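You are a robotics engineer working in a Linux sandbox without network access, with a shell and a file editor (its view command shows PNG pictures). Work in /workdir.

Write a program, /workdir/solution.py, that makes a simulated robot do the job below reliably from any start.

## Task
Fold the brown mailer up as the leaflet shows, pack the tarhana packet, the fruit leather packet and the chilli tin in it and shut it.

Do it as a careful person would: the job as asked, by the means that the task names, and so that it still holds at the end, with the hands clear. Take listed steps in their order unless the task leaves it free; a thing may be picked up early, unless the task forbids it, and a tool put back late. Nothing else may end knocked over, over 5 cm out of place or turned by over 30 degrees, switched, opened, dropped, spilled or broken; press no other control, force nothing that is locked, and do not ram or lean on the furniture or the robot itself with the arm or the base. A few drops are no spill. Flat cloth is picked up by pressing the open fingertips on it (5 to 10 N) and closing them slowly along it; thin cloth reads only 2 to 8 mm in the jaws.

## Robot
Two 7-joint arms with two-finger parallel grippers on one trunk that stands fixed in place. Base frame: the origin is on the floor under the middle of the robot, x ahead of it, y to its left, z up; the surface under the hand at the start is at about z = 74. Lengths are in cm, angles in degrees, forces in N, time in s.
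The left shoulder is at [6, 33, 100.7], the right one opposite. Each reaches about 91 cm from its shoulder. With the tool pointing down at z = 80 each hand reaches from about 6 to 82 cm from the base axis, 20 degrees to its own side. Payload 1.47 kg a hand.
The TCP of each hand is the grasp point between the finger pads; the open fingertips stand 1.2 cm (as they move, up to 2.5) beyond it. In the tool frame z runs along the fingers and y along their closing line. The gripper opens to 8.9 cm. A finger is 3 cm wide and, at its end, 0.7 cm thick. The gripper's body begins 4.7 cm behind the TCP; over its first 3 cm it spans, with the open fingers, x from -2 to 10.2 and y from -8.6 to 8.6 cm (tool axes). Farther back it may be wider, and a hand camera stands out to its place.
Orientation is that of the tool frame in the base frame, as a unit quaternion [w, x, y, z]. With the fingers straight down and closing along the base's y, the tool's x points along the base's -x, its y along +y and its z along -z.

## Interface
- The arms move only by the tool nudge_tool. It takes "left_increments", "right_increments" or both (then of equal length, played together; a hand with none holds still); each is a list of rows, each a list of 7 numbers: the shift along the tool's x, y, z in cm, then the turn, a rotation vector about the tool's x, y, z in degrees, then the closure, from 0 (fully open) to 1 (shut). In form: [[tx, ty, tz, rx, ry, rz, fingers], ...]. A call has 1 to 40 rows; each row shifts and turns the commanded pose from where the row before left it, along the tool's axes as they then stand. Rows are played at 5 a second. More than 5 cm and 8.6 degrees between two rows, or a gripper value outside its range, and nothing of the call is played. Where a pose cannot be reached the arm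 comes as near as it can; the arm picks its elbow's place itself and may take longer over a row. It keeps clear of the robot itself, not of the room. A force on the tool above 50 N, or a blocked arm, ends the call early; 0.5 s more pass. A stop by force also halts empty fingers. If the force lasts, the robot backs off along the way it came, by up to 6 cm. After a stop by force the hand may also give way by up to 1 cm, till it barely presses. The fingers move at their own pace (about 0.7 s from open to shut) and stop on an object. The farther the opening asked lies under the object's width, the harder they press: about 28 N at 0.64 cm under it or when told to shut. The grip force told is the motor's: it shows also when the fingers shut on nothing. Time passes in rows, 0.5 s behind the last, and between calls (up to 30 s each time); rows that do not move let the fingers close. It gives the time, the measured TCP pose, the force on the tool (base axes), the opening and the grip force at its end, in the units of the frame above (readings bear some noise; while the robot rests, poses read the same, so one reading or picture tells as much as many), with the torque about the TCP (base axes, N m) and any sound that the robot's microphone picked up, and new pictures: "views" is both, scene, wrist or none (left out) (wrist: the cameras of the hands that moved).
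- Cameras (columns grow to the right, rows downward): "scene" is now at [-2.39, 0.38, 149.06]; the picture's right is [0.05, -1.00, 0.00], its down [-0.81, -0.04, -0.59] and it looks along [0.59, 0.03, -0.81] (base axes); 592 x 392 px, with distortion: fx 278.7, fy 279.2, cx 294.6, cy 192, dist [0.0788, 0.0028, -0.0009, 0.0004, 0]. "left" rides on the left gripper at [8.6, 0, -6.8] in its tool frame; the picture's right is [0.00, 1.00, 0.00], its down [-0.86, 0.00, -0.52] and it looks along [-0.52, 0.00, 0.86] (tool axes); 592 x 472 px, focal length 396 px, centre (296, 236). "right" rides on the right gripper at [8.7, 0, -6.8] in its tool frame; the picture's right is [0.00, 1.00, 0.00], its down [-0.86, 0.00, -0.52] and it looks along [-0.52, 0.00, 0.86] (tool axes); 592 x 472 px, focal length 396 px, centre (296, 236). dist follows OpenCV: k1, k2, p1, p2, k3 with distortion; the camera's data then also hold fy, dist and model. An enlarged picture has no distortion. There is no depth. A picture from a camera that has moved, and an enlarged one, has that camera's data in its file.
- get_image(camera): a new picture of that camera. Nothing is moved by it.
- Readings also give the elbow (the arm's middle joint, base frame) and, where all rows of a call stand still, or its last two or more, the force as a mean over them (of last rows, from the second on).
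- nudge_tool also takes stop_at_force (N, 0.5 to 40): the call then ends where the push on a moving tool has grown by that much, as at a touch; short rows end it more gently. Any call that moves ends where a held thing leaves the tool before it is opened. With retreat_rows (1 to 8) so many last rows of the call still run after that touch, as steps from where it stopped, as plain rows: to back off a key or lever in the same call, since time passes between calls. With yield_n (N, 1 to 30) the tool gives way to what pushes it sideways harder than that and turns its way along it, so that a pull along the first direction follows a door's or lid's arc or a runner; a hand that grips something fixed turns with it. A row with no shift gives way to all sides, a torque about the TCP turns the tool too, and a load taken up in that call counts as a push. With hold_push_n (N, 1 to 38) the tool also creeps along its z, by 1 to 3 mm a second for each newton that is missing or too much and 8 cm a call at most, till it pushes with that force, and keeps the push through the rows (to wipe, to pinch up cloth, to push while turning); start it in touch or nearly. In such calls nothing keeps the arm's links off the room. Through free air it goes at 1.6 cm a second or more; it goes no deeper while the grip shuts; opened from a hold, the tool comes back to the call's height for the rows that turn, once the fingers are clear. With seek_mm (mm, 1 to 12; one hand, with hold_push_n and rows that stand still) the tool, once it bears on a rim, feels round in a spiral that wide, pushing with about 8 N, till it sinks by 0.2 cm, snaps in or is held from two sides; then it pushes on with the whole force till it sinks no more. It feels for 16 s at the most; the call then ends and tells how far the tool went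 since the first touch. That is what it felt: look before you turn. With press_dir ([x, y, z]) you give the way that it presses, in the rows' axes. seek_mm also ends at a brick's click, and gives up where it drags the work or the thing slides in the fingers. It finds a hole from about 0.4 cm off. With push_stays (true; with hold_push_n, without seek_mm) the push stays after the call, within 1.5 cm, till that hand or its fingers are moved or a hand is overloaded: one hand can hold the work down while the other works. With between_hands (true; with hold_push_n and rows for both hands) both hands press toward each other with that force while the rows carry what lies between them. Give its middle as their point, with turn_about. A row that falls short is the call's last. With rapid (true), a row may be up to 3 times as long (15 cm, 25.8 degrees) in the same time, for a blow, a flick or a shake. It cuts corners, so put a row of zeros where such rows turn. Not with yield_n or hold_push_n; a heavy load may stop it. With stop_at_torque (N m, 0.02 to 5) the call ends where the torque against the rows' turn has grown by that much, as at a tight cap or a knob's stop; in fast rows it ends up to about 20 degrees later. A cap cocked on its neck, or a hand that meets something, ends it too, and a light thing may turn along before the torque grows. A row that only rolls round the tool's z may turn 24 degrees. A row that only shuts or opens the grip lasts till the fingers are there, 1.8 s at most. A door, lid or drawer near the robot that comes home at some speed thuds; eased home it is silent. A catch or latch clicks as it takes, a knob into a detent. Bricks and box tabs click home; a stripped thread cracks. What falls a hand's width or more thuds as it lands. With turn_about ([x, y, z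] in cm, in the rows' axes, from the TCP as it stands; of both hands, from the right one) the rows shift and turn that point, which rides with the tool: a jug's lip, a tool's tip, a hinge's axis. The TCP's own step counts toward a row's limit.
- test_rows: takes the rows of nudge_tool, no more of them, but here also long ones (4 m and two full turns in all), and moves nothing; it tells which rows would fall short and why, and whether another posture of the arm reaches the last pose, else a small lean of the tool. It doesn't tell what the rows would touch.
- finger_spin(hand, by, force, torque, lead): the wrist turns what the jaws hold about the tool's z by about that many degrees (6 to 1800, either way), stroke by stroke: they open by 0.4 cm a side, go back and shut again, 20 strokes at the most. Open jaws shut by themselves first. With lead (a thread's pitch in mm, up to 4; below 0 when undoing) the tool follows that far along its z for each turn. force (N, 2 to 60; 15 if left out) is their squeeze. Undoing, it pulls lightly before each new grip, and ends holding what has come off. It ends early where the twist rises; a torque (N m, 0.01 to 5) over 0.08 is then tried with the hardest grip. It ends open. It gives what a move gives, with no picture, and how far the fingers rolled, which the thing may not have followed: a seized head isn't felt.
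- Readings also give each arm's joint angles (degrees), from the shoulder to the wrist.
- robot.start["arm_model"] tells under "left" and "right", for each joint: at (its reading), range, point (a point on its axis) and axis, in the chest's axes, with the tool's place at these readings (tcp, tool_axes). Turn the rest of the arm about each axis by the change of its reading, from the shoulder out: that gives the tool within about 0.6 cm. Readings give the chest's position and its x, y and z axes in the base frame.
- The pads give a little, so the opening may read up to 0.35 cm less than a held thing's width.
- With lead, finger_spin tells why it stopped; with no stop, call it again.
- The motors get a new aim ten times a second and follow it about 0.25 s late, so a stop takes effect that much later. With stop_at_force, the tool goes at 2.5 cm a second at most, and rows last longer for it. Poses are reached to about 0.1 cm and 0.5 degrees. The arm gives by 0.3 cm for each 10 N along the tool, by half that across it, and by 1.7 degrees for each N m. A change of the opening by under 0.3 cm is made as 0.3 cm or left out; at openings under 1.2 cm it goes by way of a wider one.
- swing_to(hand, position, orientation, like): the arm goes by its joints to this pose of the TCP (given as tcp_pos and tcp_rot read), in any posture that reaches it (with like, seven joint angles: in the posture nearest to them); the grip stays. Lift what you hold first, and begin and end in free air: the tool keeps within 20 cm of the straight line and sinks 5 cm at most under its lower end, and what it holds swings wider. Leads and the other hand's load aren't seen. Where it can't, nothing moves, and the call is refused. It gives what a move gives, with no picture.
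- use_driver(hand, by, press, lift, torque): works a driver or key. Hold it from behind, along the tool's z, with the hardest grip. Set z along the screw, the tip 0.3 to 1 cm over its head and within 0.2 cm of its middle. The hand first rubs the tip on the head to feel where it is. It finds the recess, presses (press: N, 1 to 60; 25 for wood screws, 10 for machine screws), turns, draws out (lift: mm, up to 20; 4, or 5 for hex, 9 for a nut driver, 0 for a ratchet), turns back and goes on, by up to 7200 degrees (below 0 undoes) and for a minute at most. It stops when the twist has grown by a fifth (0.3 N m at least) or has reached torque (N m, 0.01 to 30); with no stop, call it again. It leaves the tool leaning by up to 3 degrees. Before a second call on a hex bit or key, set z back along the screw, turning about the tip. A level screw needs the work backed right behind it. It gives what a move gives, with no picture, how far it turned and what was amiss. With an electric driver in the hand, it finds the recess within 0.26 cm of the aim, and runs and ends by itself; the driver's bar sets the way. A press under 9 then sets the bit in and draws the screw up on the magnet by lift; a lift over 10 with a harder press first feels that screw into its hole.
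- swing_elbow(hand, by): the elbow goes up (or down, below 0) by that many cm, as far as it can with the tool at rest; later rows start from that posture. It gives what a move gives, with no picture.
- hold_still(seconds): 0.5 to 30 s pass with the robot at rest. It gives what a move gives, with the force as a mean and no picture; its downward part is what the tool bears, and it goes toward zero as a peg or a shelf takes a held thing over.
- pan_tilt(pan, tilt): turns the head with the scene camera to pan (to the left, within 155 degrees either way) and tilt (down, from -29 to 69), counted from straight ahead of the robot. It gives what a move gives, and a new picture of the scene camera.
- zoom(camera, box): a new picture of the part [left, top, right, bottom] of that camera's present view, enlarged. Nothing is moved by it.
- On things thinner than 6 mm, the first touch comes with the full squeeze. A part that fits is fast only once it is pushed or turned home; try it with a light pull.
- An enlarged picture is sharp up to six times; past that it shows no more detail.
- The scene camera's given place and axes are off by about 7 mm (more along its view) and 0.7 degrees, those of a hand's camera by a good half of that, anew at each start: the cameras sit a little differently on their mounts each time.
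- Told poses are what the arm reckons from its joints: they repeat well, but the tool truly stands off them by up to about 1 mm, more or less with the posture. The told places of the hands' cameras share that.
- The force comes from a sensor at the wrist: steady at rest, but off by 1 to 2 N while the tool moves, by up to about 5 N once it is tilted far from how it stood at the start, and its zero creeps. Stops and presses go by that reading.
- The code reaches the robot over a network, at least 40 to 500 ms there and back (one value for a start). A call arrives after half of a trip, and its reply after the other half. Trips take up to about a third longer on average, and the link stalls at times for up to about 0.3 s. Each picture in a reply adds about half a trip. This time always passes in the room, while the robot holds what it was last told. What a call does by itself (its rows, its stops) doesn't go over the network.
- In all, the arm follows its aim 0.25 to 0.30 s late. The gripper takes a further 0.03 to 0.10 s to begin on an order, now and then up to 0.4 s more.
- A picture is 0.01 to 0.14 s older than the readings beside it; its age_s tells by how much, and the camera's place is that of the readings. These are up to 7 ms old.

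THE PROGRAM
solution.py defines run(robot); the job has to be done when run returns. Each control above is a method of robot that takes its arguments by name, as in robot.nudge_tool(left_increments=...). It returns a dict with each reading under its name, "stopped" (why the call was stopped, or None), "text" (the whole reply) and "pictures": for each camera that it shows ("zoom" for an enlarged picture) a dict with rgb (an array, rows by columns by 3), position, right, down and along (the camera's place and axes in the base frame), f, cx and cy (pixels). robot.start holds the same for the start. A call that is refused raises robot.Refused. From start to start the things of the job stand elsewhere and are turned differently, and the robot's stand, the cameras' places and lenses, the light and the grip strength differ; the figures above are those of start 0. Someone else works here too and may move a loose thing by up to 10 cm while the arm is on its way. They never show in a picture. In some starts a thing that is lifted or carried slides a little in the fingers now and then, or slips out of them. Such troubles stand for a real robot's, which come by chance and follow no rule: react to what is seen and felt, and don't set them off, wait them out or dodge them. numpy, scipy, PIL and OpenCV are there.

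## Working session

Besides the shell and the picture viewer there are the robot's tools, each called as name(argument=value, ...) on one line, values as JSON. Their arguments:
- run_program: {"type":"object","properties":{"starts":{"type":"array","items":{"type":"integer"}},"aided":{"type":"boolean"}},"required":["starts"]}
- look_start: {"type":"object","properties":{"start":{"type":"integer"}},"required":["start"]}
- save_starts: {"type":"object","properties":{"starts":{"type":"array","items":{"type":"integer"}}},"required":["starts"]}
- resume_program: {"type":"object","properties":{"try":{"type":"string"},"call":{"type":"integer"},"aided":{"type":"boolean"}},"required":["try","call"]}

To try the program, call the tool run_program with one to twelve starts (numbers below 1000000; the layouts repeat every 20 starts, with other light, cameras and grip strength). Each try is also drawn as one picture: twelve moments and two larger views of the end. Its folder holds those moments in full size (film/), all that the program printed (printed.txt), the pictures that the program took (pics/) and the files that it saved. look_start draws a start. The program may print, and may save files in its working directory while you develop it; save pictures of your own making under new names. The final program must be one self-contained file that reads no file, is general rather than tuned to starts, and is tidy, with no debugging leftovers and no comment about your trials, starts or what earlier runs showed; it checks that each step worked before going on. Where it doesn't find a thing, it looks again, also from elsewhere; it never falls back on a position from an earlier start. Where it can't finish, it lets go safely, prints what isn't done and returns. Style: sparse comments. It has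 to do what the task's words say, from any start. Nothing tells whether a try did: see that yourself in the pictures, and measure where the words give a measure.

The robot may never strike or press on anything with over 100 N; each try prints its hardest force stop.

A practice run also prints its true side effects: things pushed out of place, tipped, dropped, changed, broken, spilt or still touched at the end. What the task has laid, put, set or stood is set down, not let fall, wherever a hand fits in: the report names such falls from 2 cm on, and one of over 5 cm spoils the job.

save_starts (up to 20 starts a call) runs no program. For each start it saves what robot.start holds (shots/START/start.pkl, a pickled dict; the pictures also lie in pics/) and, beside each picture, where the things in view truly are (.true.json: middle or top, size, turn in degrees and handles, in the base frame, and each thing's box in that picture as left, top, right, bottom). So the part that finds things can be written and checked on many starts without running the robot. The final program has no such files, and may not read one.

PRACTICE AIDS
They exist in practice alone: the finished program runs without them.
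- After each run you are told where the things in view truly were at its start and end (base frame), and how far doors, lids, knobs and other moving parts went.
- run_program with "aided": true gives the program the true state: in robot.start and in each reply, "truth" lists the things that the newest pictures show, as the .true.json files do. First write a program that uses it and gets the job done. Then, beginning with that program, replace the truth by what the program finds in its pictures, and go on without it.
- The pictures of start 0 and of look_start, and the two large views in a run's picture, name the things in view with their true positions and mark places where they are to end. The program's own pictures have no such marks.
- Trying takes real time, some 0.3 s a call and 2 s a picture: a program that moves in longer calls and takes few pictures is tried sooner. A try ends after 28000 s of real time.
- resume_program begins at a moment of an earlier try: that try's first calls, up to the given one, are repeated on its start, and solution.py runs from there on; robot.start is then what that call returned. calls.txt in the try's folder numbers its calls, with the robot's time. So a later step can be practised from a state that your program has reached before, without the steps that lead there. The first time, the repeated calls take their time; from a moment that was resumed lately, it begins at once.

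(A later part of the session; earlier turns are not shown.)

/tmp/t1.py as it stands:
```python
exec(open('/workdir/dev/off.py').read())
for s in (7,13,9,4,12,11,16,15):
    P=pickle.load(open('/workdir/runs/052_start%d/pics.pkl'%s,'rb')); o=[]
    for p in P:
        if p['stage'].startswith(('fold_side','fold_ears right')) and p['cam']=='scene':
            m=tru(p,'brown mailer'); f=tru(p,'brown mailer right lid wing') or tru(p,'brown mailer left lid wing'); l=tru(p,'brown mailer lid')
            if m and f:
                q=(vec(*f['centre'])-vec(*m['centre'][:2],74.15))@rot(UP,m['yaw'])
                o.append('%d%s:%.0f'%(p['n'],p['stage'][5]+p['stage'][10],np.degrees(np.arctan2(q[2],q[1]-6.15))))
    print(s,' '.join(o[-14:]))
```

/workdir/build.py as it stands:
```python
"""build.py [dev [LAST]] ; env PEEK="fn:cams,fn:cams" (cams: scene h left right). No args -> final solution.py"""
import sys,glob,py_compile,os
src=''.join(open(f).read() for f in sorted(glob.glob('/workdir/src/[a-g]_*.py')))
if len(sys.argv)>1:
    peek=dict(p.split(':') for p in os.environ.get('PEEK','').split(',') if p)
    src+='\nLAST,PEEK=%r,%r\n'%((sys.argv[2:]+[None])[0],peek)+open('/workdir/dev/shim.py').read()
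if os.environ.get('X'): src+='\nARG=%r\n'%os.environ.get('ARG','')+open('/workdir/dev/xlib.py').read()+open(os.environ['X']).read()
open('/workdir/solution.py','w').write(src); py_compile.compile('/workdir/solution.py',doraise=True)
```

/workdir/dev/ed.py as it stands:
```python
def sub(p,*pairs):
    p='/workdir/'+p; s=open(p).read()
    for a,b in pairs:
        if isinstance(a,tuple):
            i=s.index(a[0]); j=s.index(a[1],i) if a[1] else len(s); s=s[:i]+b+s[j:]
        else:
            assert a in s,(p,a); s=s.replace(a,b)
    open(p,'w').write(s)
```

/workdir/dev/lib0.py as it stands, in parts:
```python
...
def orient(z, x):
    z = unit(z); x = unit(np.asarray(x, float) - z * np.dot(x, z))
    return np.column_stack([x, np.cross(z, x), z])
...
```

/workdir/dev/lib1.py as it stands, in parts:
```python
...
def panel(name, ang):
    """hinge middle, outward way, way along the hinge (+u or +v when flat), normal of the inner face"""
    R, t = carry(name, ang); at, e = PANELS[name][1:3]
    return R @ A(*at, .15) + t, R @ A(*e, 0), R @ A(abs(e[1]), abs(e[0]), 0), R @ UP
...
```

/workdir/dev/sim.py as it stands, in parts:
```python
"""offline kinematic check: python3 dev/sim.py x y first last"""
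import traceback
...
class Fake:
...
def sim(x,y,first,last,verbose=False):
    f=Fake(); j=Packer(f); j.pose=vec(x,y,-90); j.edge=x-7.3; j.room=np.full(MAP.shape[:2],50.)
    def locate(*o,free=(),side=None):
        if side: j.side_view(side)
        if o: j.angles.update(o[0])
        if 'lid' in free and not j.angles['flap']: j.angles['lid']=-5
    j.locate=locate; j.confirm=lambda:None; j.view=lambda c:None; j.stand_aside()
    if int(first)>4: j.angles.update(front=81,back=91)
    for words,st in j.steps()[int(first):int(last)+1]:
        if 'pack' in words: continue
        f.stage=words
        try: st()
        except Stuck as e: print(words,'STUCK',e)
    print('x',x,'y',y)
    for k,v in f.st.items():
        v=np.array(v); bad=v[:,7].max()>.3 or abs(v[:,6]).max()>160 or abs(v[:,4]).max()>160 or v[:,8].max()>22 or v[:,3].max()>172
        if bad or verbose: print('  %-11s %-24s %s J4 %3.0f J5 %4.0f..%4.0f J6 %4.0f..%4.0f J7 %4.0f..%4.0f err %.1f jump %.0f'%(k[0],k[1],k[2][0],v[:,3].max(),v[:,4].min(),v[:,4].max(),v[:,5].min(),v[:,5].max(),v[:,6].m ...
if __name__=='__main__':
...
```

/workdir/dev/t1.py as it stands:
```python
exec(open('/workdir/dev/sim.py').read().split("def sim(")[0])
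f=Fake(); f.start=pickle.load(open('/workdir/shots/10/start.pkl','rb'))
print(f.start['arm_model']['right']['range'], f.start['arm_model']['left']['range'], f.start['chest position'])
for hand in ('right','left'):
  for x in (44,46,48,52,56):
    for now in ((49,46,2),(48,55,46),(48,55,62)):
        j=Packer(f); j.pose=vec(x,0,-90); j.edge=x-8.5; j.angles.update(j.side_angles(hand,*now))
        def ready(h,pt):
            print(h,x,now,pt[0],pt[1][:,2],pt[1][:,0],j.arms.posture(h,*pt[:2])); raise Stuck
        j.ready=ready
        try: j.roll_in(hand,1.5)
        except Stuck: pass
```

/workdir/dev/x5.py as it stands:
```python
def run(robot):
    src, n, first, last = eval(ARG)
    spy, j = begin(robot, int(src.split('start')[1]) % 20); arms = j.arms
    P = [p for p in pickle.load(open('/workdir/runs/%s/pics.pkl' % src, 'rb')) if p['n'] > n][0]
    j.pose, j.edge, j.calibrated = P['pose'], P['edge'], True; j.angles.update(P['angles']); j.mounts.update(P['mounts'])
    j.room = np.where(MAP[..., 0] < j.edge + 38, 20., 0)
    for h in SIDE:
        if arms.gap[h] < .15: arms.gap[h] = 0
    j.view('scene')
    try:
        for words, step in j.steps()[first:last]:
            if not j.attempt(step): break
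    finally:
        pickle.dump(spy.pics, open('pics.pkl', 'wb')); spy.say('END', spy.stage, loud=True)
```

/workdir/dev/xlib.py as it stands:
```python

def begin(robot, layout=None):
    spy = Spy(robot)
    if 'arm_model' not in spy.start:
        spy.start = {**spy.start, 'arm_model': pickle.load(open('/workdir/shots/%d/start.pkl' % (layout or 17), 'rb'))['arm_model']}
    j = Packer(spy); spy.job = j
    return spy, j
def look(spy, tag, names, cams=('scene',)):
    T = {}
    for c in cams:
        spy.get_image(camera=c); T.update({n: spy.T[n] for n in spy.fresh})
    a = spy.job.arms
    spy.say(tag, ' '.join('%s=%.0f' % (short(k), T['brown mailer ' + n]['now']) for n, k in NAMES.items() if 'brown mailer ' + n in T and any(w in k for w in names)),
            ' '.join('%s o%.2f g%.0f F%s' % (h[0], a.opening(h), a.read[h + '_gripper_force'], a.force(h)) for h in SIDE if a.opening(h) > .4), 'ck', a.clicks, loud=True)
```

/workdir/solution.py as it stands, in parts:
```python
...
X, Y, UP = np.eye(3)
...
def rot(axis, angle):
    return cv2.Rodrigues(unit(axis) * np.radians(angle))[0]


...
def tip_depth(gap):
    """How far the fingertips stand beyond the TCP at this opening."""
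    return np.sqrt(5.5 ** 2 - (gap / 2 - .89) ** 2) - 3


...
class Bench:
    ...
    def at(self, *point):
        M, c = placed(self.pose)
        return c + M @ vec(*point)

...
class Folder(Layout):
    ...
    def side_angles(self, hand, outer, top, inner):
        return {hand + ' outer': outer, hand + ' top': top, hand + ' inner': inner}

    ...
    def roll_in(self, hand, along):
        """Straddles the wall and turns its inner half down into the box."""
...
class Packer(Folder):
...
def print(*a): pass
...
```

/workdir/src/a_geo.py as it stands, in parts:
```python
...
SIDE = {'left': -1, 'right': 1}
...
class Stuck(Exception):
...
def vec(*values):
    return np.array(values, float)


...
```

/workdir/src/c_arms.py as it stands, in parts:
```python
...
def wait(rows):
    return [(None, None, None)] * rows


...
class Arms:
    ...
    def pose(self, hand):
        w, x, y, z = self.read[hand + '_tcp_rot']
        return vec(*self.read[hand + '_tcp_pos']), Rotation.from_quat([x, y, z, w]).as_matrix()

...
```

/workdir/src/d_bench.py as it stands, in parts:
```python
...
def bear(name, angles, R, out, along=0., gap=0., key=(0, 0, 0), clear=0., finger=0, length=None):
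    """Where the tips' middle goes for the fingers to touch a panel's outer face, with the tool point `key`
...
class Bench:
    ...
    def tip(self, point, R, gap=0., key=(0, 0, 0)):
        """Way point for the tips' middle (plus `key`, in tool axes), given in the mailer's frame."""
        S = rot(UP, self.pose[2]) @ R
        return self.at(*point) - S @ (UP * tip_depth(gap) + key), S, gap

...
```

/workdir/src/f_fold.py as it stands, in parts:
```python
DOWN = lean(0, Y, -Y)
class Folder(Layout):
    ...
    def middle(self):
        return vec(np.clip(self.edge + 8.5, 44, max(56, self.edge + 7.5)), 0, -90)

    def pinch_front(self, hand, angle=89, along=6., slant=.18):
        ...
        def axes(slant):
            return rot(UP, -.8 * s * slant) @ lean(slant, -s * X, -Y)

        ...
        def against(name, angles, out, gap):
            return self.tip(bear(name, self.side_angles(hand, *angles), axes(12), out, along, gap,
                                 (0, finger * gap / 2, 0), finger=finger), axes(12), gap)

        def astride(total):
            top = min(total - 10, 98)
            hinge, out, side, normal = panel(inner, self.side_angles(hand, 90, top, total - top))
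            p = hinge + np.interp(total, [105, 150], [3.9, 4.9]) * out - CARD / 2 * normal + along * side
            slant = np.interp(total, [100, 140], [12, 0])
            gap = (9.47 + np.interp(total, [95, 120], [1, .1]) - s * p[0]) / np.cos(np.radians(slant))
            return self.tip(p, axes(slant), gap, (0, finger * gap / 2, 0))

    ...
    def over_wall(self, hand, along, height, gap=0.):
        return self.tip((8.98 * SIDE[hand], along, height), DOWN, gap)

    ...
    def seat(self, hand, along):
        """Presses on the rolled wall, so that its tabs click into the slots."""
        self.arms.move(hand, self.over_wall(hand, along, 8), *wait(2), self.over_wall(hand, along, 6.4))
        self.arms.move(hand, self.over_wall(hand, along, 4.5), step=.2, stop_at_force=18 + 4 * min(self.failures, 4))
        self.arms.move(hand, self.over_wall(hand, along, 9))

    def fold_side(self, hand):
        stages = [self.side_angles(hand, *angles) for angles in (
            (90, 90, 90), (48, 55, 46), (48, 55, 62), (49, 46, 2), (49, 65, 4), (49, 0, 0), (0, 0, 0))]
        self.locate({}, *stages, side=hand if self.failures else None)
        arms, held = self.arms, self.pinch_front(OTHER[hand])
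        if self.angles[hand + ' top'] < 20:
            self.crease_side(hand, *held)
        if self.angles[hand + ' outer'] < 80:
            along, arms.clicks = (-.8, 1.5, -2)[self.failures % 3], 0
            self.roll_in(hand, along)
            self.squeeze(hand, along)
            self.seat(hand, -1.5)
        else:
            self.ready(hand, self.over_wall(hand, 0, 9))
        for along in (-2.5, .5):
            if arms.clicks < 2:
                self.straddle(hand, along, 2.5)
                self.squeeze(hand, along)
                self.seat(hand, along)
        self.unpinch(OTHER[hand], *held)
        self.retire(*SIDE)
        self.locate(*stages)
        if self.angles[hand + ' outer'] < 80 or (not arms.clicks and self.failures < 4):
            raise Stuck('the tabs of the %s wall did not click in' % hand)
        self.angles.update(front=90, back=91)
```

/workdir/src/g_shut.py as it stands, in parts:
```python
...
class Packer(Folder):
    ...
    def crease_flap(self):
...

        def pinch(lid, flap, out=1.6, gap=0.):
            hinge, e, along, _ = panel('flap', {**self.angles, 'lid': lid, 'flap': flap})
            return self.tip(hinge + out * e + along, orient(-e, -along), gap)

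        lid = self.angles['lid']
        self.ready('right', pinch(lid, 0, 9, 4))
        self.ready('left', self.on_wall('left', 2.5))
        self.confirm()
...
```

```bash
cd /workdir && python3 - <<'EOF'
import sys; sys.path.insert(0,'dev')
from ed import sub
sub('dev/sim.py',("bad=v[:,7].max()>.3 or abs(v[:,6]).max()>160 or","bad=v[:,7].max()>.3 or v[:,3].min()<65 or abs(v[:,6]).max()>172 or"),("J4 %3.0f J5","J4 %3.0f..%3.0f J5"),("k[2][0],v[:,3].max(),","k[2][0],v[:,3].min(),v[:,3].max(),"))
sub('src/g_shut.py',("""        def pinch(lid, flap, out=1.6, gap=0.):
            hinge, e, along, _ = panel('flap', {**self.angles, 'lid': lid, 'flap': flap})
            return self.tip(hinge + out * e + along, orient(-e, -along), gap)

        lid = self.angles['lid']
        self.ready('right', pinch(lid, 0, 9, 4))
""","""        lid, slant = self.angles['lid'], np.interp(self.pose[0], [50, 60], [0, .35])

        def pinch(lid, flap, out=1.6, gap=0.):
            hinge, e, along, _ = panel('flap', {**self.angles, 'lid': lid, 'flap': flap})
            return self.tip(hinge + out * e + along, orient(-e - slant * along, -along), gap)

        self.ready('right', pinch(lid, 0, 8, 4))
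"""),("""            return

        lid, slant""","""            return
        lid, slant"""))
EOF
python3 dev/sim.py 50,53,56,58,60 0 2 15
```

```text
x 50.0 y 0.0
  fold the flap crease_flap.ready        r J4  63..121 J5   -1..  26 J6   72..  86 J7  -99.. -58 err 0.0 jump 5
x 53.0 y 0.0
  fold up the back wall raise_back               r J4  62..135 J5   49..  93 J6   61..  74 J7 -146.. -24 err 0.0 jump 8
  fold the flap crease_flap.ready        r J4  58..115 J5    5..  26 J6   72..  85 J7  -99.. -62 err 0.0 jump 5
  fold the flap crease_flap              r J4  63..151 J5  -66..   5 J6  -37..  81 J7  -63..  24 err 0.0 jump 29
x 56.0 y 0.0
  fold up the back wall raise_back.ready         r J4  58..118 J5   42..  50 J6   71..  75 J7  -30..  67 err 0.0 jump 3
  fold up the back wall raise_back               r J4  51..131 J5   48..  91 J6   61..  76 J7 -144.. -21 err 0.0 jump 8
  set the back wall square overbend_back            r J4  60.. 99 J5  -11..  -2 J6   47..  70 J7   19..  37 err 0.0 jump 5
  fold the flap crease_flap.ready        r J4  53..113 J5    8..  26 J6   72..  85 J7  -99.. -64 err 0.0 jump 6
  fold the flap crease_flap              r J4  59..152 J5  -28..  33 J6  -47..  81 J7  -67.. -29 err 0.0 jump 12
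x 58.0 y 0.0
  fold up the front wall raise_front.retire       l J4 147..149 J5  -44.. -11 J6   14..  20 J7   22..  76 err 0.0 jump 30
  fold up the back wall raise_back.ready         r J4  44..118 J5   42..  50 J6   72..  79 J7  -30..  67 err 0.0 jump 5
  fold up the back wall raise_back               r J4  33..127 J5   47..  90 J6   61..  80 J7 -142.. -17 err 0.0 jump 10
  set the back wall square overbend_back            r J4  48.. 95 J5  -10..  -2 J6   50..  72 J7   18..  36 err 0.0 jump 6
  fold the flap crease_flap.ready        r J4  47..113 J5   11..  26 J6   72..  86 J7  -99.. -66 err 0.0 jump 7
  fold the flap crease_flap              r J4  53..145 J5   -6.. 124 J6  -85..  82 J7 -174.. -59 err 4.8 jump 48
  fold the flap crease_flap.retire       r J4 111..117 J5   90..  91 J6  -92.. -90 J7 -174..-174 err 5.9 jump 5
  shut the lid close_lid.ready          r J4  65..117 J5   -6..  90 J6  -92..  78 J7 -174.. -57 err 5.9 jump 5
fold up the back wall STUCK the right hand cannot reach the work
set the back wall square STUCK the right hand cannot reach the work
x 60.0 y 0.0
  fold up the front wall raise_front.retire       l J4 144..148 J5  -51..  -9 J6   15..  20 J7   20..  80 err 0.0 jump 25
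  fold the right wing fold_wing.ready          l J4  57..113 J5   -0..  26 J6   68..  81 J7 -169.. -77 err 0.0 jump 4
  fold the right wing fold_wing                l J4  57.. 69 J5   22..  22 J6   67..  81 J7  -79.. -77 err 0.0 jump 4
  fold the left wing fold_wing.ready          r J4  57..118 J5   22..  58 J6   72..  84 J7  -96.. -36 err 0.0 jump 4
  fold the left wing fold_wing                r J4  57.. 69 J5   22..  22 J6   67..  81 J7  -79.. -77 err 0.0 jump 4
  fold the flap crease_flap.ready        r J4  36..113 J5   14..  26 J6   72..  90 J7  -99.. -67 err 0.0 jump 9
  fold the flap crease_flap              r J4  45..142 J5    8.. 117 J6  -87..  84 J7 -174.. -69 err 5.0 jump 37
  fold the flap crease_flap.retire       r J4 108..117 J5   90..  90 J6  -92.. -89 J7 -174..-174 err 5.9 jump 3
  shut the lid close_lid.ready          r J4  56..117 J5   -6..  90 J6  -92..  81 J7 -174.. -59 err 5.9 jump 6
  shut the lid close_lid                r J4  61..112 J5  -25..   2 J6   26..  82 J7  -59.. -35 err 0.0 jump 9
```

```bash
cd /workdir && python3 - <<'EOF'
import sys; sys.path.insert(0,'dev')
from ed import sub
sub('src/g_shut.py',("""        lid, slant = self.angles['lid'], np.interp(self.pose[0], [50, 60], [0, .35])
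""",""),("orient(-e - slant * along, -along)","orient(-e, -along)"),("""        self.ready('right', pinch(lid, 0, 8, 4))
""","""        lid = self.angles['lid']
        self.ready('right', pinch(lid, 0, 7.5, 4))
"""))
sub('src/f_fold.py',("""        return vec(np.clip(self.edge + 8.5, 44, max(56, self.edge + 7.5)), 0, -90)
""","""        \"\"\"Where the mailer is worked; far out, toward the right hand, which has to reach the lid.\"\"\"
        x = np.clip(self.edge + 8.5, 44, max(56, self.edge + 7.5))
        return vec(x, np.interp(x, [54, 60], [0, -8]), -90)
"""))
EOF
python3 dev/sim.py 53,56,58,60,61 0 2 15
```

```text
x 53.0 y 0.0
  fold up the back wall raise_back               r J4  62..135 J5   49..  92 J6   61..  74 J7 -146.. -24 err 0.0 jump 8
  fold the flap crease_flap.ready        r J4  46..115 J5   -3..  26 J6   73..  94 J7  -99.. -59 err 0.0 jump 8
  fold the flap crease_flap              r J4  52..142 J5 -121..  -3 J6   16..  90 J7  -59..  73 err 0.0 jump 18
x 56.0 y 0.0
  fold up the back wall raise_back.ready         r J4  55..117 J5   41..  49 J6   74..  77 J7  -32..  66 err 0.0 jump 3
  fold up the back wall raise_back               r J4  50..131 J5   46..  87 J6   64..  78 J7 -143.. -22 err 0.0 jump 8
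  roll in the right wall roll_in.ready            r J4 116..121 J5   13..  50 J6   50..  78 J7  147.. 174 err 4.7 jump 6
  roll in the right wall roll_in                  r J4 108..123 J5   21..  57 J6   44..  54 J7  172.. 174 err 3.0 jump 7
  roll in the right wall squeeze                  r J4 108..109 J5   44..  49 J6   53..  61 J7  171.. 174 err 0.0 jump 3
  roll in the right wall seat                     r J4 109..110 J5   44..  48 J6   57..  62 J7  172.. 174 err 0.0 jump 3
  roll in the right wall fold_side.retire         r J4 109..113 J5   26..  40 J6   65..  74 J7  167.. 174 err 0.0 jump 4
  fold the flap crease_flap.ready        r J4  41..112 J5   -3..  26 J6   74..  96 J7 -102.. -62 err 0.0 jump 9
  fold the flap crease_flap              r J4  49..142 J5 -126..  -3 J6   11..  91 J7  -62..  76 err 0.0 jump 20
roll in the right wall STUCK the right hand cannot reach the work
x 58.0 y 0.0
  fold up the front wall raise_front.retire       l J4 147..149 J5  -44.. -11 J6   14..  20 J7   22..  76 err 0.0 jump 30
  fold up the back wall raise_back.ready         r J4  35..117 J5   40..  47 J6   75..  85 J7  -33..  65 err 0.0 jump 7
  fold up the back wall raise_back               r J4  22..126 J5   44..  87 J6   71..  86 J7 -140.. -19 err 0.0 jump 16
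  set the back wall square overbend_back            r J4  63..102 J5  -10..  -2 J6   47..  69 J7   13..  32 err 0.0 jump 5
  fold the right wing fold_wing.ready          l J4  60..110 J5    0..  27 J6   69..  78 J7 -162.. -73 err 0.0 jump 4
  fold the right wing fold_wing                l J4  60.. 69 J5   22..  23 J6   65..  78 J7  -74.. -73 err 0.0 jump 4
  fold the flap crease_flap.ready        r J4  31..111 J5   -4..  25 J6   75.. 101 J7 -105.. -65 err 0.0 jump 13
  fold the flap crease_flap              r J4  43..141 J5 -131..  -3 J6    3..  94 J7  -65..  80 err 0.0 jump 21
fold up the back wall STUCK the right hand cannot reach the work
set the back wall square STUCK the right hand cannot reach the work
roll in the right wall STUCK the right hand cannot reach the work
fold the flap STUCK the right hand cannot reach the work
x 60.0 y 0.0
  fold up the front wall raise_front.retire       l J4 144..148 J5  -51..  -9 J6   15..  20 J7   20..  80 err 0.0 jump 25
  fold the right wing fold_wing.ready          l J4  42..108 J5    0..  27 J6   68..  84 J7 -160.. -69 err 0.0 jump 7
  fold the right wing fold_wing                l J4  42.. 55 J5   21..  22 J6   69..  84 J7  -71.. -69 err 0.0 jump 4
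  fold the right wing fold_wing.retire         l J4  60..112 J5   23..  27 J6   68..  78 J7  -91.. -73 err 0.0 jump 6
  fold the left wing fold_wing.ready          r J4  63..111 J5   21..  52 J6   77..  92 J7 -103.. -40 err 0.0 jump 4
  fold the left wing fold_wing                r J4  63.. 76 J5   21..  22 J6   68..  83 J7  -86.. -84 err 0.0 jump 4
fold up the back wall STUCK the right hand cannot reach the work
set the back wall square STUCK the right hand cannot reach the work
roll in the right wall STUCK the right hand cannot reach the work
fold the flap STUCK the right hand cannot reach the work
x 61.0 y 0.0
  fold up the front wall raise_front.retire       l J4 142..147 J5  -55..  -8 J6   15..  20 J7   19..  82 err 0.0 jump 24
  fold the right wing fold_wing.ready          l J4  29..108 J5    0..  27 J6   68..  90 J7 -160.. -68 err 0.0 jump 12
  fold the right wing fold_wing                l J4  28.. 49 J5   21..  22 J6   72..  90 J7  -71.. -67 err 0.0 jump 6
  fold the right wing fold_wing.retire         l J4  56..112 J5   23..  27 J6   68..  79 J7  -91.. -73 err 0.0 jump 11
  fold the left wing fold_wing.ready          r J4  59..111 J5   21..  52 J6   77..  92 J7 -103.. -40 err 0.0 jump 4
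  fold the left wing fold_wing                r J4  58.. 72 J5   21..  22 J6   69..  84 J7  -85.. -83 err 0.0 jump 4
```

```bash
cd /workdir && python3 - <<'EOF'
import sys; sys.path.insert(0,'dev')
from ed import sub
sub('src/f_fold.py',("""        \"\"\"Where the mailer is worked; far out, toward the right hand, which has to reach the lid.\"\"\"
        x = np.clip(self.edge + 8.5, 44, max(56, self.edge + 7.5))
        return vec(x, np.interp(x, [54, 60], [0, -8]), -90)
""","""        return vec(np.clip(self.edge + 8.5, 44, max(56, self.edge + 7.5)), 0, -90)
"""))
EOF
ls; grep -n "def roll_in" -A42 sol_v1.py; grep -l "ri=46\|li=46\|ri=62\|li=62" runs/*/log.txt
```

```text
__pycache__
build.py
crop.py
dev
geo.py
mk.sh
pics
rect.py
runs
sheet.py
shots
sol_v1.py
sol_v2.py
sol_v3.py
sol_v4.py
solution.py
src
src_bak1
src_bak2
src_bak3
src_bak4
start0
top.py
v
1215:    def roll_in(self, hand, along):
1216-        """Straddles the wall and squeezes its inner half down against it."""
1217-        arms, s, inner = self.arms, SIDE[hand], hand + ' inner'
1218-
1219-        def axes(slant):
1220-            return rot(UP, -.8 * s * slant) @ lean(slant, -s * X, -Y)
1221-
1222-        finger = -np.sign(s * axes(12)[0, 1])
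1223-
1224-        def against(name, angles, out, gap):
1225-            return self.tip(bear(name, self.side_angles(hand, *angles), axes(12), out, along, gap,
1226-                                 (0, finger * gap / 2, 0), finger=finger), axes(12), gap)
1227-
1228-        def astride(total):
1229-            top = min(total - 10, 98)
1230-            hinge, out, side, normal = panel(inner, self.side_angles(hand, 90, top, total - top))
1231-            p = hinge + np.interp(total, [105, 150], [3.9, 4.9]) * out - CARD / 2 * normal + along * side
1232-            slant = np.interp(total, [100, 140], [12, 0])
1233-            gap = (9.47 + np.interp(total, [95, 120], [1, .1]) - s * p[0]) / np.cos(np.radians(slant))
1234-            return self.tip(p, axes(slant), gap, (0, finger * gap / 2, 0))
1235-
1236-        def home(gap):
1237-            return self.tip((s * (9.47 - max(gap, 1) / 2), along, 1), axes(0), gap)
1238-
1239-        now = vec(*(self.angles[name] for name in self.side_angles(hand, 0, 0, 0)))
1240-        path = [now - (12, 0, 0), *np.linspace(now - (5, 0, 0), (89, *now[1:]), 8)]
1241-        if now[2] < 20:
1242-            path = [against(inner, a, 3.9, 6.2) for a in (*path, *np.linspace(path[-1], (89, 52, 45), 6))]
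1243-        else:
1244-            path = [against(hand + ' outer', a, 4.7, 8.5) for a in path]
1245-        p, R, gap = path[0]
1246-        self.ready(hand, (p + self.way(s, 0, 7), R, gap))
1247-        arms.move(hand, path[0], step=2)
1248-        arms.move(hand, *path, *wait(2), step=1)
1249-        if arms.move(hand, *map(astride, (100, 110, 120, 130, 140, 150, 157)), *wait(2), step=.4, stop_at_force=25):
1250-            raise Stuck('the %s wall is in the way of the fingers' % hand)
1251-        arms.move(hand, *map(home, (2.2, 2.2, 1.7, 1.7, 1.3, 1.3, .95, .95, .6)), *wait(3), step=.4)
1252-        # The tabs scrape over the floor; easing the grip lets the inner half ride up on them.
1253-        for _ in range(6):
1254-            if arms.opening(hand) > 1.05:
1255-                arms.rest(3)
1256-                arms.move(hand, *grip(arms.opening(hand) + .4, 3), *grip(.6, 4))
1257-        jammed = arms.opening(hand) > 1.05
runs/048_start12/log.txt
runs/071_start350/log.txt
```

```bash
cd /workdir && grep -n "def roll_in" -A36 runs/048_start12/solution.py; grep -E "locate|FAILED|==" runs/048_start12/log.txt | tail -12 | cut -c1-200; cat > dev/t2.py <<'EOF'
exec(open('/workdir/dev/sim.py').read().split("def sim(")[0])
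f=Fake()
for now in ((49,46,2),(48,55,46)):
    j=Packer(f); j.pose=vec(46,0,-90); j.edge=38; j.angles.update(j.side_angles('right',*now))
    j.ready=lambda *a:None
    def move(h,*w,**k):
        for p,R,g in w:
            if p is not None:
                t=p+R[:,2]*tip_depth(g); a,b=[(t+k*g/2*R[:,1]-j.at(0,0,0))@rot(UP,-90) for k in(-1,1)]; print(a,b,round(g,1))
    j.arms.move=move; j.roll_in('right',1.5); print()
EOF
python3 dev/t2.py
```

```text
1103:    def roll_in(self, hand):
1104-        """Straddles the wall, squeezes its inner half down against it and presses till the tabs click."""
1105-        arms, s, along, inner = self.arms, SIDE[hand], -.8, hand + ' inner'
1106-
1107-        def axes(slant):
1108-            return rot(UP, -.8 * s * slant) @ lean(slant, -s * X, -Y)
1109-
1110-        finger = -np.sign(s * axes(12)[0, 1])
1111-
1112-        def over(*angles):
1113-            R = axes(12)
1114-            return bear(inner, self.side_angles(hand, *angles), R, 3.9, along, 6.2, (0, finger * 3.1, 0), finger=finger)
1115-
1116-        def astride(total):
1117-            top = min(total - 10, 98)
1118-            hinge, out, side, normal = panel(inner, self.side_angles(hand, 90, top, total - top))
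1119-            p = hinge + np.interp(total, [105, 150], [3.9, 4.9]) * out - CARD / 2 * normal + along * side
1120-            slant = np.interp(total, [100, 140], [12, 0])
1121-            gap = (9.47 + np.interp(total, [95, 120], [1, .1]) - s * p[0]) / np.cos(np.radians(slant))
1122-            return self.tip(p, axes(slant), gap, (0, finger * gap / 2, 0))
1123-
1124-        now = vec(*(self.angles[name] for name in self.side_angles(hand, 0, 0, 0)))
1125-        start, R = over(*(now - (12, 0, 0))), axes(12)
1126-        self.ready(hand, self.tip(start + vec(s, 0, 7), R, 6.2))
1127-        arms.move(hand, self.tip(start, R, 6.2), step=2)
1128-        path = [*np.linspace(now - (5, 0, 0), (89, *now[1:]), 8), *np.linspace((89, *now[1:]), (89, 50, 45), 6)]
1129-        arms.move(hand, *[self.tip(over(*a), R, 6.2) for a in path], *wait(2), step=1)
1130-        arms.move(hand, *map(astride, (100, 110, 120, 130, 140, 150, 157)), *wait(2), step=.4)
1131-        R, clicks = axes(0), arms.clicks
1132-        arms.move(hand, *[self.tip((s * (9.47 - max(gap, 1) / 2), along, 1), R, gap)
1133-                          for gap in (2.2, 2.2, 1.7, 1.7, 1.3, 1.3, .95, .95, .6)], *wait(3), step=.4)
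1134-        arms.move(hand, self.tip((8.98 * s, along, 1.5), R, 3), *wait(3), self.tip((8.98 * s, -1.5, 8), R, 3),
1135-                  self.tip((8.98 * s, -1.5, 8), R), *wait(2), self.tip((8.98 * s, -1.5, 6.4), R))
1136-        arms.move(hand, self.tip((8.98 * s, -1.5, 4.5), R), step=.2, stop_at_force=18)
1137-        arms.move(hand, self.tip((8.98 * s, -1.5, 9), R))
1138-        self.angles.update(self.side_angles(hand, 90, 90, 90))
1139-        return arms.clicks - clicks
[201 433s] locate pose [ 44.3   0.5 -92.8] err [-0.   0.  -0.8] lfe=87/88 lbe=85/88 rfe=88/88 rbe=88/88 rw=1/0
[229 507s] FAILED sides Stuck('the tabs of the right wall did not click in') sides:1158/fold_side:1149 pose [ 44.3   0.5 -92.8] err [0.1 0.1 0.2] ro=40/90 rt=52/90 ri=46/90
[21.86  0.49  6.6 ] [15.88  1.5   7.88] 6.2
[21.86  0.49  6.6 ] [15.88  1.5   7.88] 6.2
[20.65  0.49  7.33] [14.67  1.5   8.62] 6.2
[19.46  0.49  7.84] [13.48  1.5   9.13] 6.2
[18.26  0.49  8.21] [12.28  1.5   9.5 ] 6.2
[17.01  0.49  8.41] [11.04  1.5   9.7 ] 6.2
[15.79  0.49  8.47] [9.81 1.5  9.76] 6.2
[14.6   0.49  8.39] [8.62 1.5  9.68] 6.2
[13.49  0.49  8.21] [7.51 1.5  9.49] 6.2
[12.41  0.49  7.9 ] [6.43 1.5  9.19] 6.2
[12.41  0.49  7.9 ] [6.43 1.5  9.19] 6.2
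[11.87  0.49  7.34] [5.89 1.5  8.63] 6.2
[11.44  0.49  6.68] [5.46 1.5  7.97] 6.2
[11.14  0.49  5.95] [5.16 1.5  7.24] 6.2
[10.99  0.49  5.24] [5.01 1.5  6.53] 6.2
[10.96  0.49  4.57] [4.98 1.5  5.86] 6.2
[10.21  0.58  3.96] [4.76 1.5  5.13] 5.7
[9.89 0.86 3.52] [4.82 1.5  4.33] 5.2
[9.55 1.11 3.09] [4.9  1.5  3.58] 4.7
[9.57 1.31 2.58] [5.13 1.5  2.81] 4.4
[9.57 1.5  2.08] [5.51 1.5  2.08] 4.1
[9.57 1.5  1.4 ] [6.06 1.5  1.4 ] 3.5
[9.57 1.5  1.11] [6.58 1.5  1.11] 3.0

[24.44  0.11 -3.15] [16.24  1.5  -1.38] 8.5
[24.44  0.11 -3.15] [16.24  1.5  -1.38] 8.5
[23.58  0.11 -1.22] [15.38  1.5   0.55] 8.5
[22.89  0.11 -0.02] [14.7   1.5   1.74] 8.5
[22.29  0.11  0.84] [14.1  1.5  2.6] 8.5
[21.61  0.11  1.56] [13.41  1.5   3.33] 8.5
[20.99  0.11  2.09] [12.79  1.5   3.86] 8.5
[20.33  0.11  2.52] [12.13  1.5   4.29] 8.5
[19.57  0.11  2.85] [11.37  1.5   4.62] 8.5
[18.88  0.11  3.06] [10.68  1.5   4.83] 8.5
[10.21  0.58  3.96] [4.76 1.5  5.13] 5.7
[9.89 0.86 3.52] [4.82 1.5  4.33] 5.2
[9.55 1.11 3.09] [4.9  1.5  3.58] 4.7
[9.57 1.31 2.58] [5.13 1.5  2.81] 4.4
[9.57 1.5  2.08] [5.51 1.5  2.08] 4.1
[9.57 1.5  1.4 ] [6.06 1.5  1.4 ] 3.5
[9.57 1.5  1.11] [6.58 1.5  1.11] 3.0
```

```bash
cd /workdir && python3 - <<'EOF'
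import sys; sys.path.insert(0,'dev')
from ed import sub
sub('src/f_fold.py',(("        def against(name, angles, out, gap):","        def astride(total):"),"""        def against(name, angles, out, gap, which=finger, slant=12):
            return self.tip(bear(name, self.side_angles(hand, *angles), axes(slant), out, along, gap,
                                 (0, which * gap / 2, 0), finger=which), axes(slant), gap)

"""),
("""            path = [against(hand + ' outer', a, 4.7, 8.5) for a in path]
""","""            outer = partial(against, hand + ' outer', which=-finger, slant=18)
            path = [outer(a, 4.6, 8.5) for a in path] + [outer(path[-1], 4.9, 5.4)]
"""),
("""        self.arms.move(hand, self.over_wall(hand, along, 4.5), step=.2, stop_at_force=18 + 4 * min(self.failures, 4))
""","""        for force in (18, 25, 32):
            self.arms.move(hand, self.over_wall(hand, along, 4), step=.2, stop_at_force=force)
            if self.arms.clicks > 1:
                break
"""))
EOF
python3 dev/t2.py | tail -22; python3 dev/t1.py | grep 55 | cut -c1-160
```

```text
[9.57 1.5  1.4 ] [6.06 1.5  1.4 ] 3.5
[9.57 1.5  1.11] [6.58 1.5  1.11] 3.0

[13.79  1.5   1.83] [5.96 3.51 4.46] 8.5
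[13.79  1.5   1.83] [5.96 3.51 4.46] 8.5
[13.4   1.5   2.52] [5.57 3.51 5.14] 8.5
[13.    1.5   3.06] [5.17 3.51 5.69] 8.5
[12.53  1.5   3.54] [4.7  3.51 6.16] 8.5
[12.03  1.5   3.93] [4.2  3.51 6.55] 8.5
[11.48  1.5   4.25] [3.65 3.51 6.88] 8.5
[10.94  1.5   4.49] [3.11 3.51 7.11] 8.5
[10.42  1.5   4.64] [2.59 3.51 7.27] 8.5
[9.89 1.5  4.74] [2.06 3.51 7.37] 8.5
[9.89 1.5  5.04] [4.92 2.78 6.71] 5.4
[10.21  0.58  3.96] [4.76 1.5  5.13] 5.7
[9.89 0.86 3.52] [4.82 1.5  4.33] 5.2
[9.55 1.11 3.09] [4.9  1.5  3.58] 4.7
[9.57 1.31 2.58] [5.13 1.5  2.81] 4.4
[9.57 1.5  2.08] [5.51 1.5  2.08] 4.1
[9.57 1.5  1.4 ] [6.06 1.5  1.4 ] 3.5
[9.57 1.5  1.11] [6.58 1.5  1.11] 3.0

right 44 (48, 55, 46) [ 46.4  -11.28  85.43] [ 0.08  0.3  -0.95] [-0.97  0.25  0.  ] [  24.68    2.      0.    138.55   27.83   30.89 -163.87]
right 44 (48, 55, 62) [ 46.4  -11.28  85.43] [ 0.08  0.3  -0.95] [-0.97  0.25  0.  ] [  24.68    2.      0.    138.55   27.83   30.89 -163.87]
right 46 (48, 55, 46) [ 48.4  -11.28  85.43] [ 0.08  0.3  -0.95] [-0.97  0.25  0.  ] [  23.46    5.06    0.    134.67   27.4    31.98 -164.46]
right 46 (48, 55, 62) [ 48.4  -11.28  85.43] [ 0.08  0.3  -0.95] [-0.97  0.25  0.  ] [  23.46    5.06    0.    134.67   27.4    31.98 -164.46]
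right 48 (49, 46, 2) [ 48.92 -20.29  90.23] [ 0.03  0.21 -0.98] [-0.99  0.17  0.  ] [  12.15   -2.33    0.    132.37   15.42   46.48 -168.55]
right 48 (48, 55, 46) [ 50.4  -11.28  85.43] [ 0.08  0.3  -0.95] [-0.97  0.25  0.  ] [  22.33    8.1     0.    130.68   26.89   33.16 -164.87]
right 48 (48, 55, 62) [ 50.4  -11.28  85.43] [ 0.08  0.3  -0.95] [-0.97  0.25  0.  ] [  22.33    8.1     0.    130.68   26.89   33.16 -164.87]
right 52 (48, 55, 46) [ 54.4  -11.28  85.43] [ 0.08  0.3  -0.95] [-0.97  0.25  0.  ] [  20.25   14.18    0.    122.27   25.66   35.85 -165.25]
right 52 (48, 55, 62) [ 54.4  -11.28  85.43] [ 0.08  0.3  -0.95] [-0.97  0.25  0.  ] [  20.25   14.18    0.    122.27   25.66   35.85 -165.25]
right 56 (48, 55, 46) [ 58.4  -11.28  85.43] [ 0.08  0.3  -0.95] [-0.97  0.25  0.  ] [  18.48   20.34    0.    113.27   24.32   38.96 -165.14]
right 56 (48, 55, 62) [ 58.4  -11.28  85.43] [ 0.08  0.3  -0.95] [-0.97  0.25  0.  ] [  18.48   20.34    0.    113.27   24.32   38.96 -165.14]
left 44 (48, 55, 46) [46.4  11.28 85.43] [ 0.08 -0.3  -0.95] [-0.97 -0.25  0.  ] [  24.7     2.04    0.    138.52   27.83   30.87 -163.84]
left 44 (48, 55, 62) [46.4  11.28 85.43] [ 0.08 -0.3  -0.95] [-0.97 -0.25  0.  ] [  24.7     2.04    0.    138.52   27.83   30.87 -163.84]
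left 46 (48, 55, 46) [48.4  11.28 85.43] [ 0.08 -0.3  -0.95] [-0.97 -0.25  0.  ] [  23.48    5.1     0.    134.64   27.4    31.96 -164.44]
left 46 (48, 55, 62) [48.4  11.28 85.43] [ 0.08 -0.3  -0.95] [-0.97 -0.25  0.  ] [  23.48    5.1     0.    134.64   27.4    31.96 -164.44]
left 48 (48, 55, 46) [50.4  11.28 85.43] [ 0.08 -0.3  -0.95] [-0.97 -0.25  0.  ] [  22.35    8.13    0.    130.65   26.89   33.15 -164.85]
left 48 (48, 55, 62) [50.4  11.28 85.43] [ 0.08 -0.3  -0.95] [-0.97 -0.25  0.  ] [  22.35    8.13    0.    130.65   26.89   33.15 -164.85]
left 52 (48, 55, 46) [54.4  11.28 85.43] [ 0.08 -0.3  -0.95] [-0.97 -0.25  0.  ] [  20.27   14.22    0.    122.24   25.66   35.84 -165.23]
left 52 (48, 55, 62) [54.4  11.28 85.43] [ 0.08 -0.3  -0.95] [-0.97 -0.25  0.  ] [  20.27   14.22    0.    122.24   25.66   35.84 -165.23]
left 56 (48, 55, 46) [58.4  11.28 85.43] [ 0.08 -0.3  -0.95] [-0.97 -0.25  0.  ] [  18.5    20.38    0.    113.24   24.32   38.94 -165.12]
left 56 (48, 55, 62) [58.4  11.28 85.43] [ 0.08 -0.3  -0.95] [-0.97 -0.25  0.  ] [  18.5    20.38    0.    113.24   24.32   38.94 -165.12]
```

```bash
cd /workdir && python3 - <<'EOF'
import sys; sys.path.insert(0,'dev')
from ed import sub
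sub('src/f_fold.py',("[outer(path[-1], 4.9, 5.4)]","[outer(path[-1], 4.9, 5)]"),("(-.8, 1.5, -2)[self.failures % 3]","(-.8, -2, 0)[self.failures % 3]"))
EOF
X=dev/x5.py ARG="('071_start350',323,7,9)" python3 build.py dev
```

```text
(no output)
```

resume_program(try="071_start350", call=323, aided=true)

```text
start 350: the program ran to its end; ended at 1040 s after 227 calls; force stops 0; side effects: none; picture: runs/073_start350/film.png
truly, at the start (base frame, cm): brown mailer middle [69.1, -6.6, 74.1], turned 120.0 degrees; tarhana packet middle [48.2, 31.5, 75.4], turned -71.0 degrees; brown mailer inside top [68.8, -6.8, 74.3], turned 120.0 degrees; fruit leather packet middle [70.7, 34.9, 75.0], turned 178.0 degrees; chilli tin middle [60.0, -33.3, 75.5], turned -8.0 degrees; brown mailer tuck flap middle [46.5, -19.5, 74.1], turned to -0.0 degrees (shut 90.0, open 0.0); brown mailer lid middle [53.8, -15.3, 74.1], turned to -0.0 degrees (shut 90.0, open 0.0); brown mailer right lid wing middle [48.6, -6.5, 74.1], turned to 0.0 degrees (shut 90.0, open 0.0); brown mailer left lid wing middle [58.7, -24.3, 74.1], turned to 0.0 degrees (shut 90.0, open 0.0); brown mailer back wall middle [61.4, -11.0, 74.1], turned to -0.0 degrees (shut 90.0, open 0.0); brown mailer right back ear middle [55.7, -0.7, 74.1], turned to 0.0 degrees (shut 90.0, open 0.0); brown mailer left back ear middle [67.3, -21.1, 74.1], turned to 0.0 degrees (shut 90.0, open 0.0); brown mailer right outer wall middle [63.1, 3.9, 74.1], turned to 0.0 degrees (shut 90.0, open 0.0); brown mailer right inner wall middle [60.1, 9.3, 74.1], turned to 0.0 degrees (shut 90.0, open 0.0); brown mailer right wall top middle [61.6, 6.6, 74.1], turned to 0.0 degrees (shut 90.0, open 0.0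); brown mailer left outer wall middle [75.1, -17.1, 74.1], turned to 0.0 degrees (shut 90.0, open 0.0)
truly, at the end (base frame, cm): brown mailer middle [46.0, -0.2, 74.1], turned -90.0 degrees; tarhana packet middle [60.5, 38.4, 75.4], turned -63.0 degrees; brown mailer inside top [46.4, -0.2, 74.3], turned -90.0 degrees; fruit leather packet middle [49.6, 45.4, 75.0], turned -168.0 degrees; chilli tin middle [49.5, -41.0, 75.5], turned -19.0 degrees; brown mailer right lid wing middle [52.3, -10.4, 85.8], turned to 0.5 degrees (shut 90.0, open 0.0); brown mailer left lid wing middle [52.3, 10.0, 85.8], turned to 0.0 degrees (shut 90.0, open 0.0); brown mailer right wall top middle [46.0, -9.2, 79.6], turned to 92.7 degrees (shut 90.0, open 0.0); brown mailer left wall top middle [46.0, 8.8, 79.7], turned to 87.4 degrees (shut 90.0, open 0.0); brown mailer tuck flap middle [52.4, -0.2, 94.0], turned to 0.0 degrees (shut 90.0, open 0.0); brown mailer right outer wall middle [46.0, -9.6, 76.9], turned to 89.5 degrees (shut 90.0, open 0.0); brown mailer left outer wall middle [46.0, 9.2, 76.9], turned to 89.5 degrees (shut 90.0, open 0.0); brown mailer left front ear middle [42.5, 8.8, 76.8], turned to 89.5 degrees (shut 90.0, open 0.0); brown mailer right inner wall middle [46.0, -8.8, 76.9], turned to 86.5 degrees (shut 90.0, open 0.0); brown mailer left inner wall middle [46.0, 8.4, 77.0], turned to 91.8 degrees (shut 90.0, open 0.0); brown mailer left back ear middle [49.4, 8.8, 76.8], turned to 89.5 degrees (shut 90.0, open 0.0)
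truly, parts that move: brown mailer tuck flap turns from 90 (shut) to 0 (open) degrees: -0 at the start, -0 to -0 on the way, 0 at the end; brown mailer lid turns from 90 (shut) to 0 (open) degrees: -0 at the start, -0.1 to 0.1 on the way, 0 at the end; brown mailer right lid wing turns from 90 (shut) to 0 (open) degrees: 0 at the start, 0 to 0.5 on the way, 0.5 at the end; brown mailer left lid wing turns from 90 (shut) to 0 (open) degrees: 0 at the start, 0 to 0 on the way, 0 at the end; brown mailer back wall turns from 90 (shut) to 0 (open) degrees: -0 at the start, -0 to 89.2 on the way, 89.2 at the end; brown mailer right back ear turns from 90 (shut) to 0 (open) degrees: 0 at the start, 0 to 0 on the way, 0 at the end; brown mailer left back ear turns from 90 (shut) to 0 (open) degrees: 0 at the start, 0 to 90 on the way, 89.5 at the end; brown mailer right outer wall turns from 90 (shut) to 0 (open) degrees: 0 at the start, 0 to 90.1 on the way, 89.5 at the end
[34 679s] FAILED fold_side right Stuck('the tabs of the right wall did not click in') 
[74 750s] FAILED fold_side right Stuck('the tabs of the right wall did not click in') 
[114 820s] FAILED fold_side right Stuck('the tabs of the right wall did not click in') 
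[154 892s] FAILED fold_side right Stuck('the tabs of the right wall did not click in') 
[227 1040s] END fold_side left
```

```bash
cd /workdir && grep -E "seat|squeeze|heard" runs/073_start350/log.txt | sed -E 's/\[ *-?[0-9]+( +-?[0-9]+){6}\]//' | (head -9; echo ...; tail -9); cat > dev/x8.py <<'EOF'
exec(open('/workdir/dev/x5.py').read())
_sq, done_ = Packer.squeeze, []
def sq(self, hand, along):
    done_.append(hand); arms, s = self.arms, SIDE[hand]
    if done_.count(hand) > 2: return _sq(self, hand, along)
    if done_.count(hand) == 2:
        arms.move(hand, *[self.tip((s * (9.47 - max(gap, 1) / 2), along, 1), DOWN, gap) for gap in (2.2, 2.2, 1.9)], *wait(3), step=.4)
    arms.move(hand, self.over_wall(hand, along, 1.5, 6), *wait(3), self.over_wall(hand, along, 8, 6))
    raise Stuck('forced')
Packer.squeeze = sq
EOF
python3 - <<'EOF'
s=open('/workdir/dev/x8.py').read()
s=s.replace("exec(open('/workdir/dev/x5.py').read())\n",open('/workdir/dev/x5.py').read())
open('/workdir/dev/x8.py','w').write(s)
EOF
X=dev/x8.py ARG="('071_start350',283,7,9)" python3 build.py dev
```

```text
[15 642s]     fold_side/squeeze r e [-0.1 -0.1 -0.1] F [ 0.7 -2.5  0.2] o 0.96 12.8  
[16 644s]     fold_side/squeeze r e [-0.1 -0.1 -0.1] F [ 0.4  0.1 -0.2] o 2.97 0.0  
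[17 646s]     fold_side/seat r e [-0.   0.  -0.1] F [0.9 0.4 0.3] o 0.0 22.6  
[18 648s]     fold_side/seat r e [-0.   0.   1.7] F [ 0.2 -0.1  2. ] o 0.0 22.1  
[19 650s]     fold_side/seat r e [-0.   0.   1.7] F [-0.1 -0.2  2.8] o 0.0 22.7  
[20 653s]     fold_side/seat r e [-0.   0.   1.7] F [-0.7 -1.1  3.8] o 0.0 22.6  
[21 654s]     fold_side/seat r e [-0.1 -0.  -0. ] F [ 0.4 -0.3  0.4] o 0.0 22.2  
[24 662s]     fold_side/squeeze r e [ 0.  -0.2 -0.1] F [ 0.7 -2.4  0.2] o 0.96 10.7  
[25 664s]     fold_side/squeeze r e [-0.1 -0.1 -0.1] F [0.3 0.1 0.2] o 2.97 0.1  
...
```

resume_program(try="071_start350", call=283, aided=true)

```text
start 350: the program ran to its end; ended at 907 s after 185 calls; force stops 0; side effects: none; picture: runs/074_start350/film.png
truly, at the start (base frame, cm): brown mailer middle [69.1, -6.6, 74.1], turned 120.0 degrees; tarhana packet middle [48.2, 31.5, 75.4], turned -71.0 degrees; brown mailer inside top [68.8, -6.8, 74.3], turned 120.0 degrees; fruit leather packet middle [70.7, 34.9, 75.0], turned 178.0 degrees; chilli tin middle [60.0, -33.3, 75.5], turned -8.0 degrees; brown mailer tuck flap middle [46.5, -19.5, 74.1], turned to -0.0 degrees (shut 90.0, open 0.0); brown mailer lid middle [53.8, -15.3, 74.1], turned to -0.0 degrees (shut 90.0, open 0.0); brown mailer right lid wing middle [48.6, -6.5, 74.1], turned to 0.0 degrees (shut 90.0, open 0.0); brown mailer left lid wing middle [58.7, -24.3, 74.1], turned to 0.0 degrees (shut 90.0, open 0.0); brown mailer back wall middle [61.4, -11.0, 74.1], turned to -0.0 degrees (shut 90.0, open 0.0); brown mailer right back ear middle [55.7, -0.7, 74.1], turned to 0.0 degrees (shut 90.0, open 0.0); brown mailer left back ear middle [67.3, -21.1, 74.1], turned to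 0.0 degrees (shut 90.0, open 0.0); brown mailer right outer wall middle [63.1, 3.9, 74.1], turned to 0.0 degrees (shut 90.0, open 0.0); brown mailer right inner wall middle [60.1, 9.3, 74.1], turned to 0.0 degrees (shut 90.0, open 0.0); brown mailer right wall top middle [61.6, 6.6, 74.1], turned to 0.0 degrees (shut 90.0, open 0.0); brown mailer left outer wall middle [75.1, -17.1, 74.1], turned to 0.0 degrees (shut 90.0, open 0.0)
truly, at the end (base frame, cm): brown mailer middle [46.1, -0.1, 74.1], turned -90.0 degrees; tarhana packet middle [60.5, 38.4, 75.4], turned -63.0 degrees; brown mailer inside top [46.5, -0.1, 74.3], turned -90.0 degrees; fruit leather packet middle [49.6, 45.4, 75.0], turned -168.0 degrees; chilli tin middle [49.5, -41.0, 75.5], turned -19.0 degrees; brown mailer right lid wing middle [52.3, -10.3, 85.8], turned to 0.5 degrees (shut 90.0, open 0.0); brown mailer left lid wing middle [52.4, 10.1, 85.8], turned to 0.0 degrees (shut 90.0, open 0.0); brown mailer right wall top middle [46.0, -9.1, 79.7], turned to 89.4 degrees (shut 90.0, open 0.0); brown mailer left wall top middle [46.1, 8.9, 79.7], turned to 87.0 degrees (shut 90.0, open 0.0); brown mailer tuck flap middle [52.5, -0.1, 94.0], turned to 0.0 degrees (shut 90.0, open 0.0); brown mailer right outer wall middle [46.0, -9.4, 76.9], turned to 89.5 degrees (shut 90.0, open 0.0); brown mailer left outer wall middle [46.1, 9.3, 76.9], turned to 89.5 degrees (shut 90.0, open 0.0); brown mailer right front ear middle [42.6, -9.1, 76.8], turned to 89.5 degrees (shut 90.0, open 0.0); brown mailer left front ear middle [42.6, 8.9, 76.8], turned to 89.5 degrees (shut 90.0, open 0.0); brown mailer right inner wall middle [46.0, -8.7, 77.0], turned to 89.9 degrees (shut 90.0, open 0.0);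 brown mailer left inner wall middle [46.1, 8.6, 77.0], turned to 92.2 degrees (shut 90.0, open 0.0)
truly, parts that move: brown mailer tuck flap turns from 90 (shut) to 0 (open) degrees: -0 at the start, -0 to -0 on the way, 0 at the end; brown mailer lid turns from 90 (shut) to 0 (open) degrees: -0 at the start, -3 to 5.1 on the way, -0.2 at the end; brown mailer right lid wing turns from 90 (shut) to 0 (open) degrees: 0 at the start, 0 to 12.4 on the way, 0.5 at the end; brown mailer left lid wing turns from 90 (shut) to 0 (open) degrees: 0 at the start, 0 to 0 on the way, 0 at the end; brown mailer back wall turns from 90 (shut) to 0 (open) degrees: -0 at the start, -0 to 159.3 on the way, 89.2 at the end; brown mailer right back ear turns from 90 (shut) to 0 (open) degrees: 0 at the start, -68.9 to 148 on the way, 89.5 at the end; brown mailer left back ear turns from 90 (shut) to 0 (open) degrees: 0 at the start, -68.9 to 141.8 on the way, 89.5 at the end; brown mailer right outer wall turns from 90 (shut) to 0 (open) degrees: 0 at the start, 0 to 90.5 on the way, 89.5 at the end
[26 594s] FAILED fold_side right Stuck('forced') sq:1762
[56 647s] FAILED fold_side right Stuck('forced') sq:1762
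[120 784s] FAILED fold_side left Stuck('forced') sq:1762
[149 840s] FAILED fold_side left Stuck('forced') sq:1762
[185 907s] END fold_side left
```

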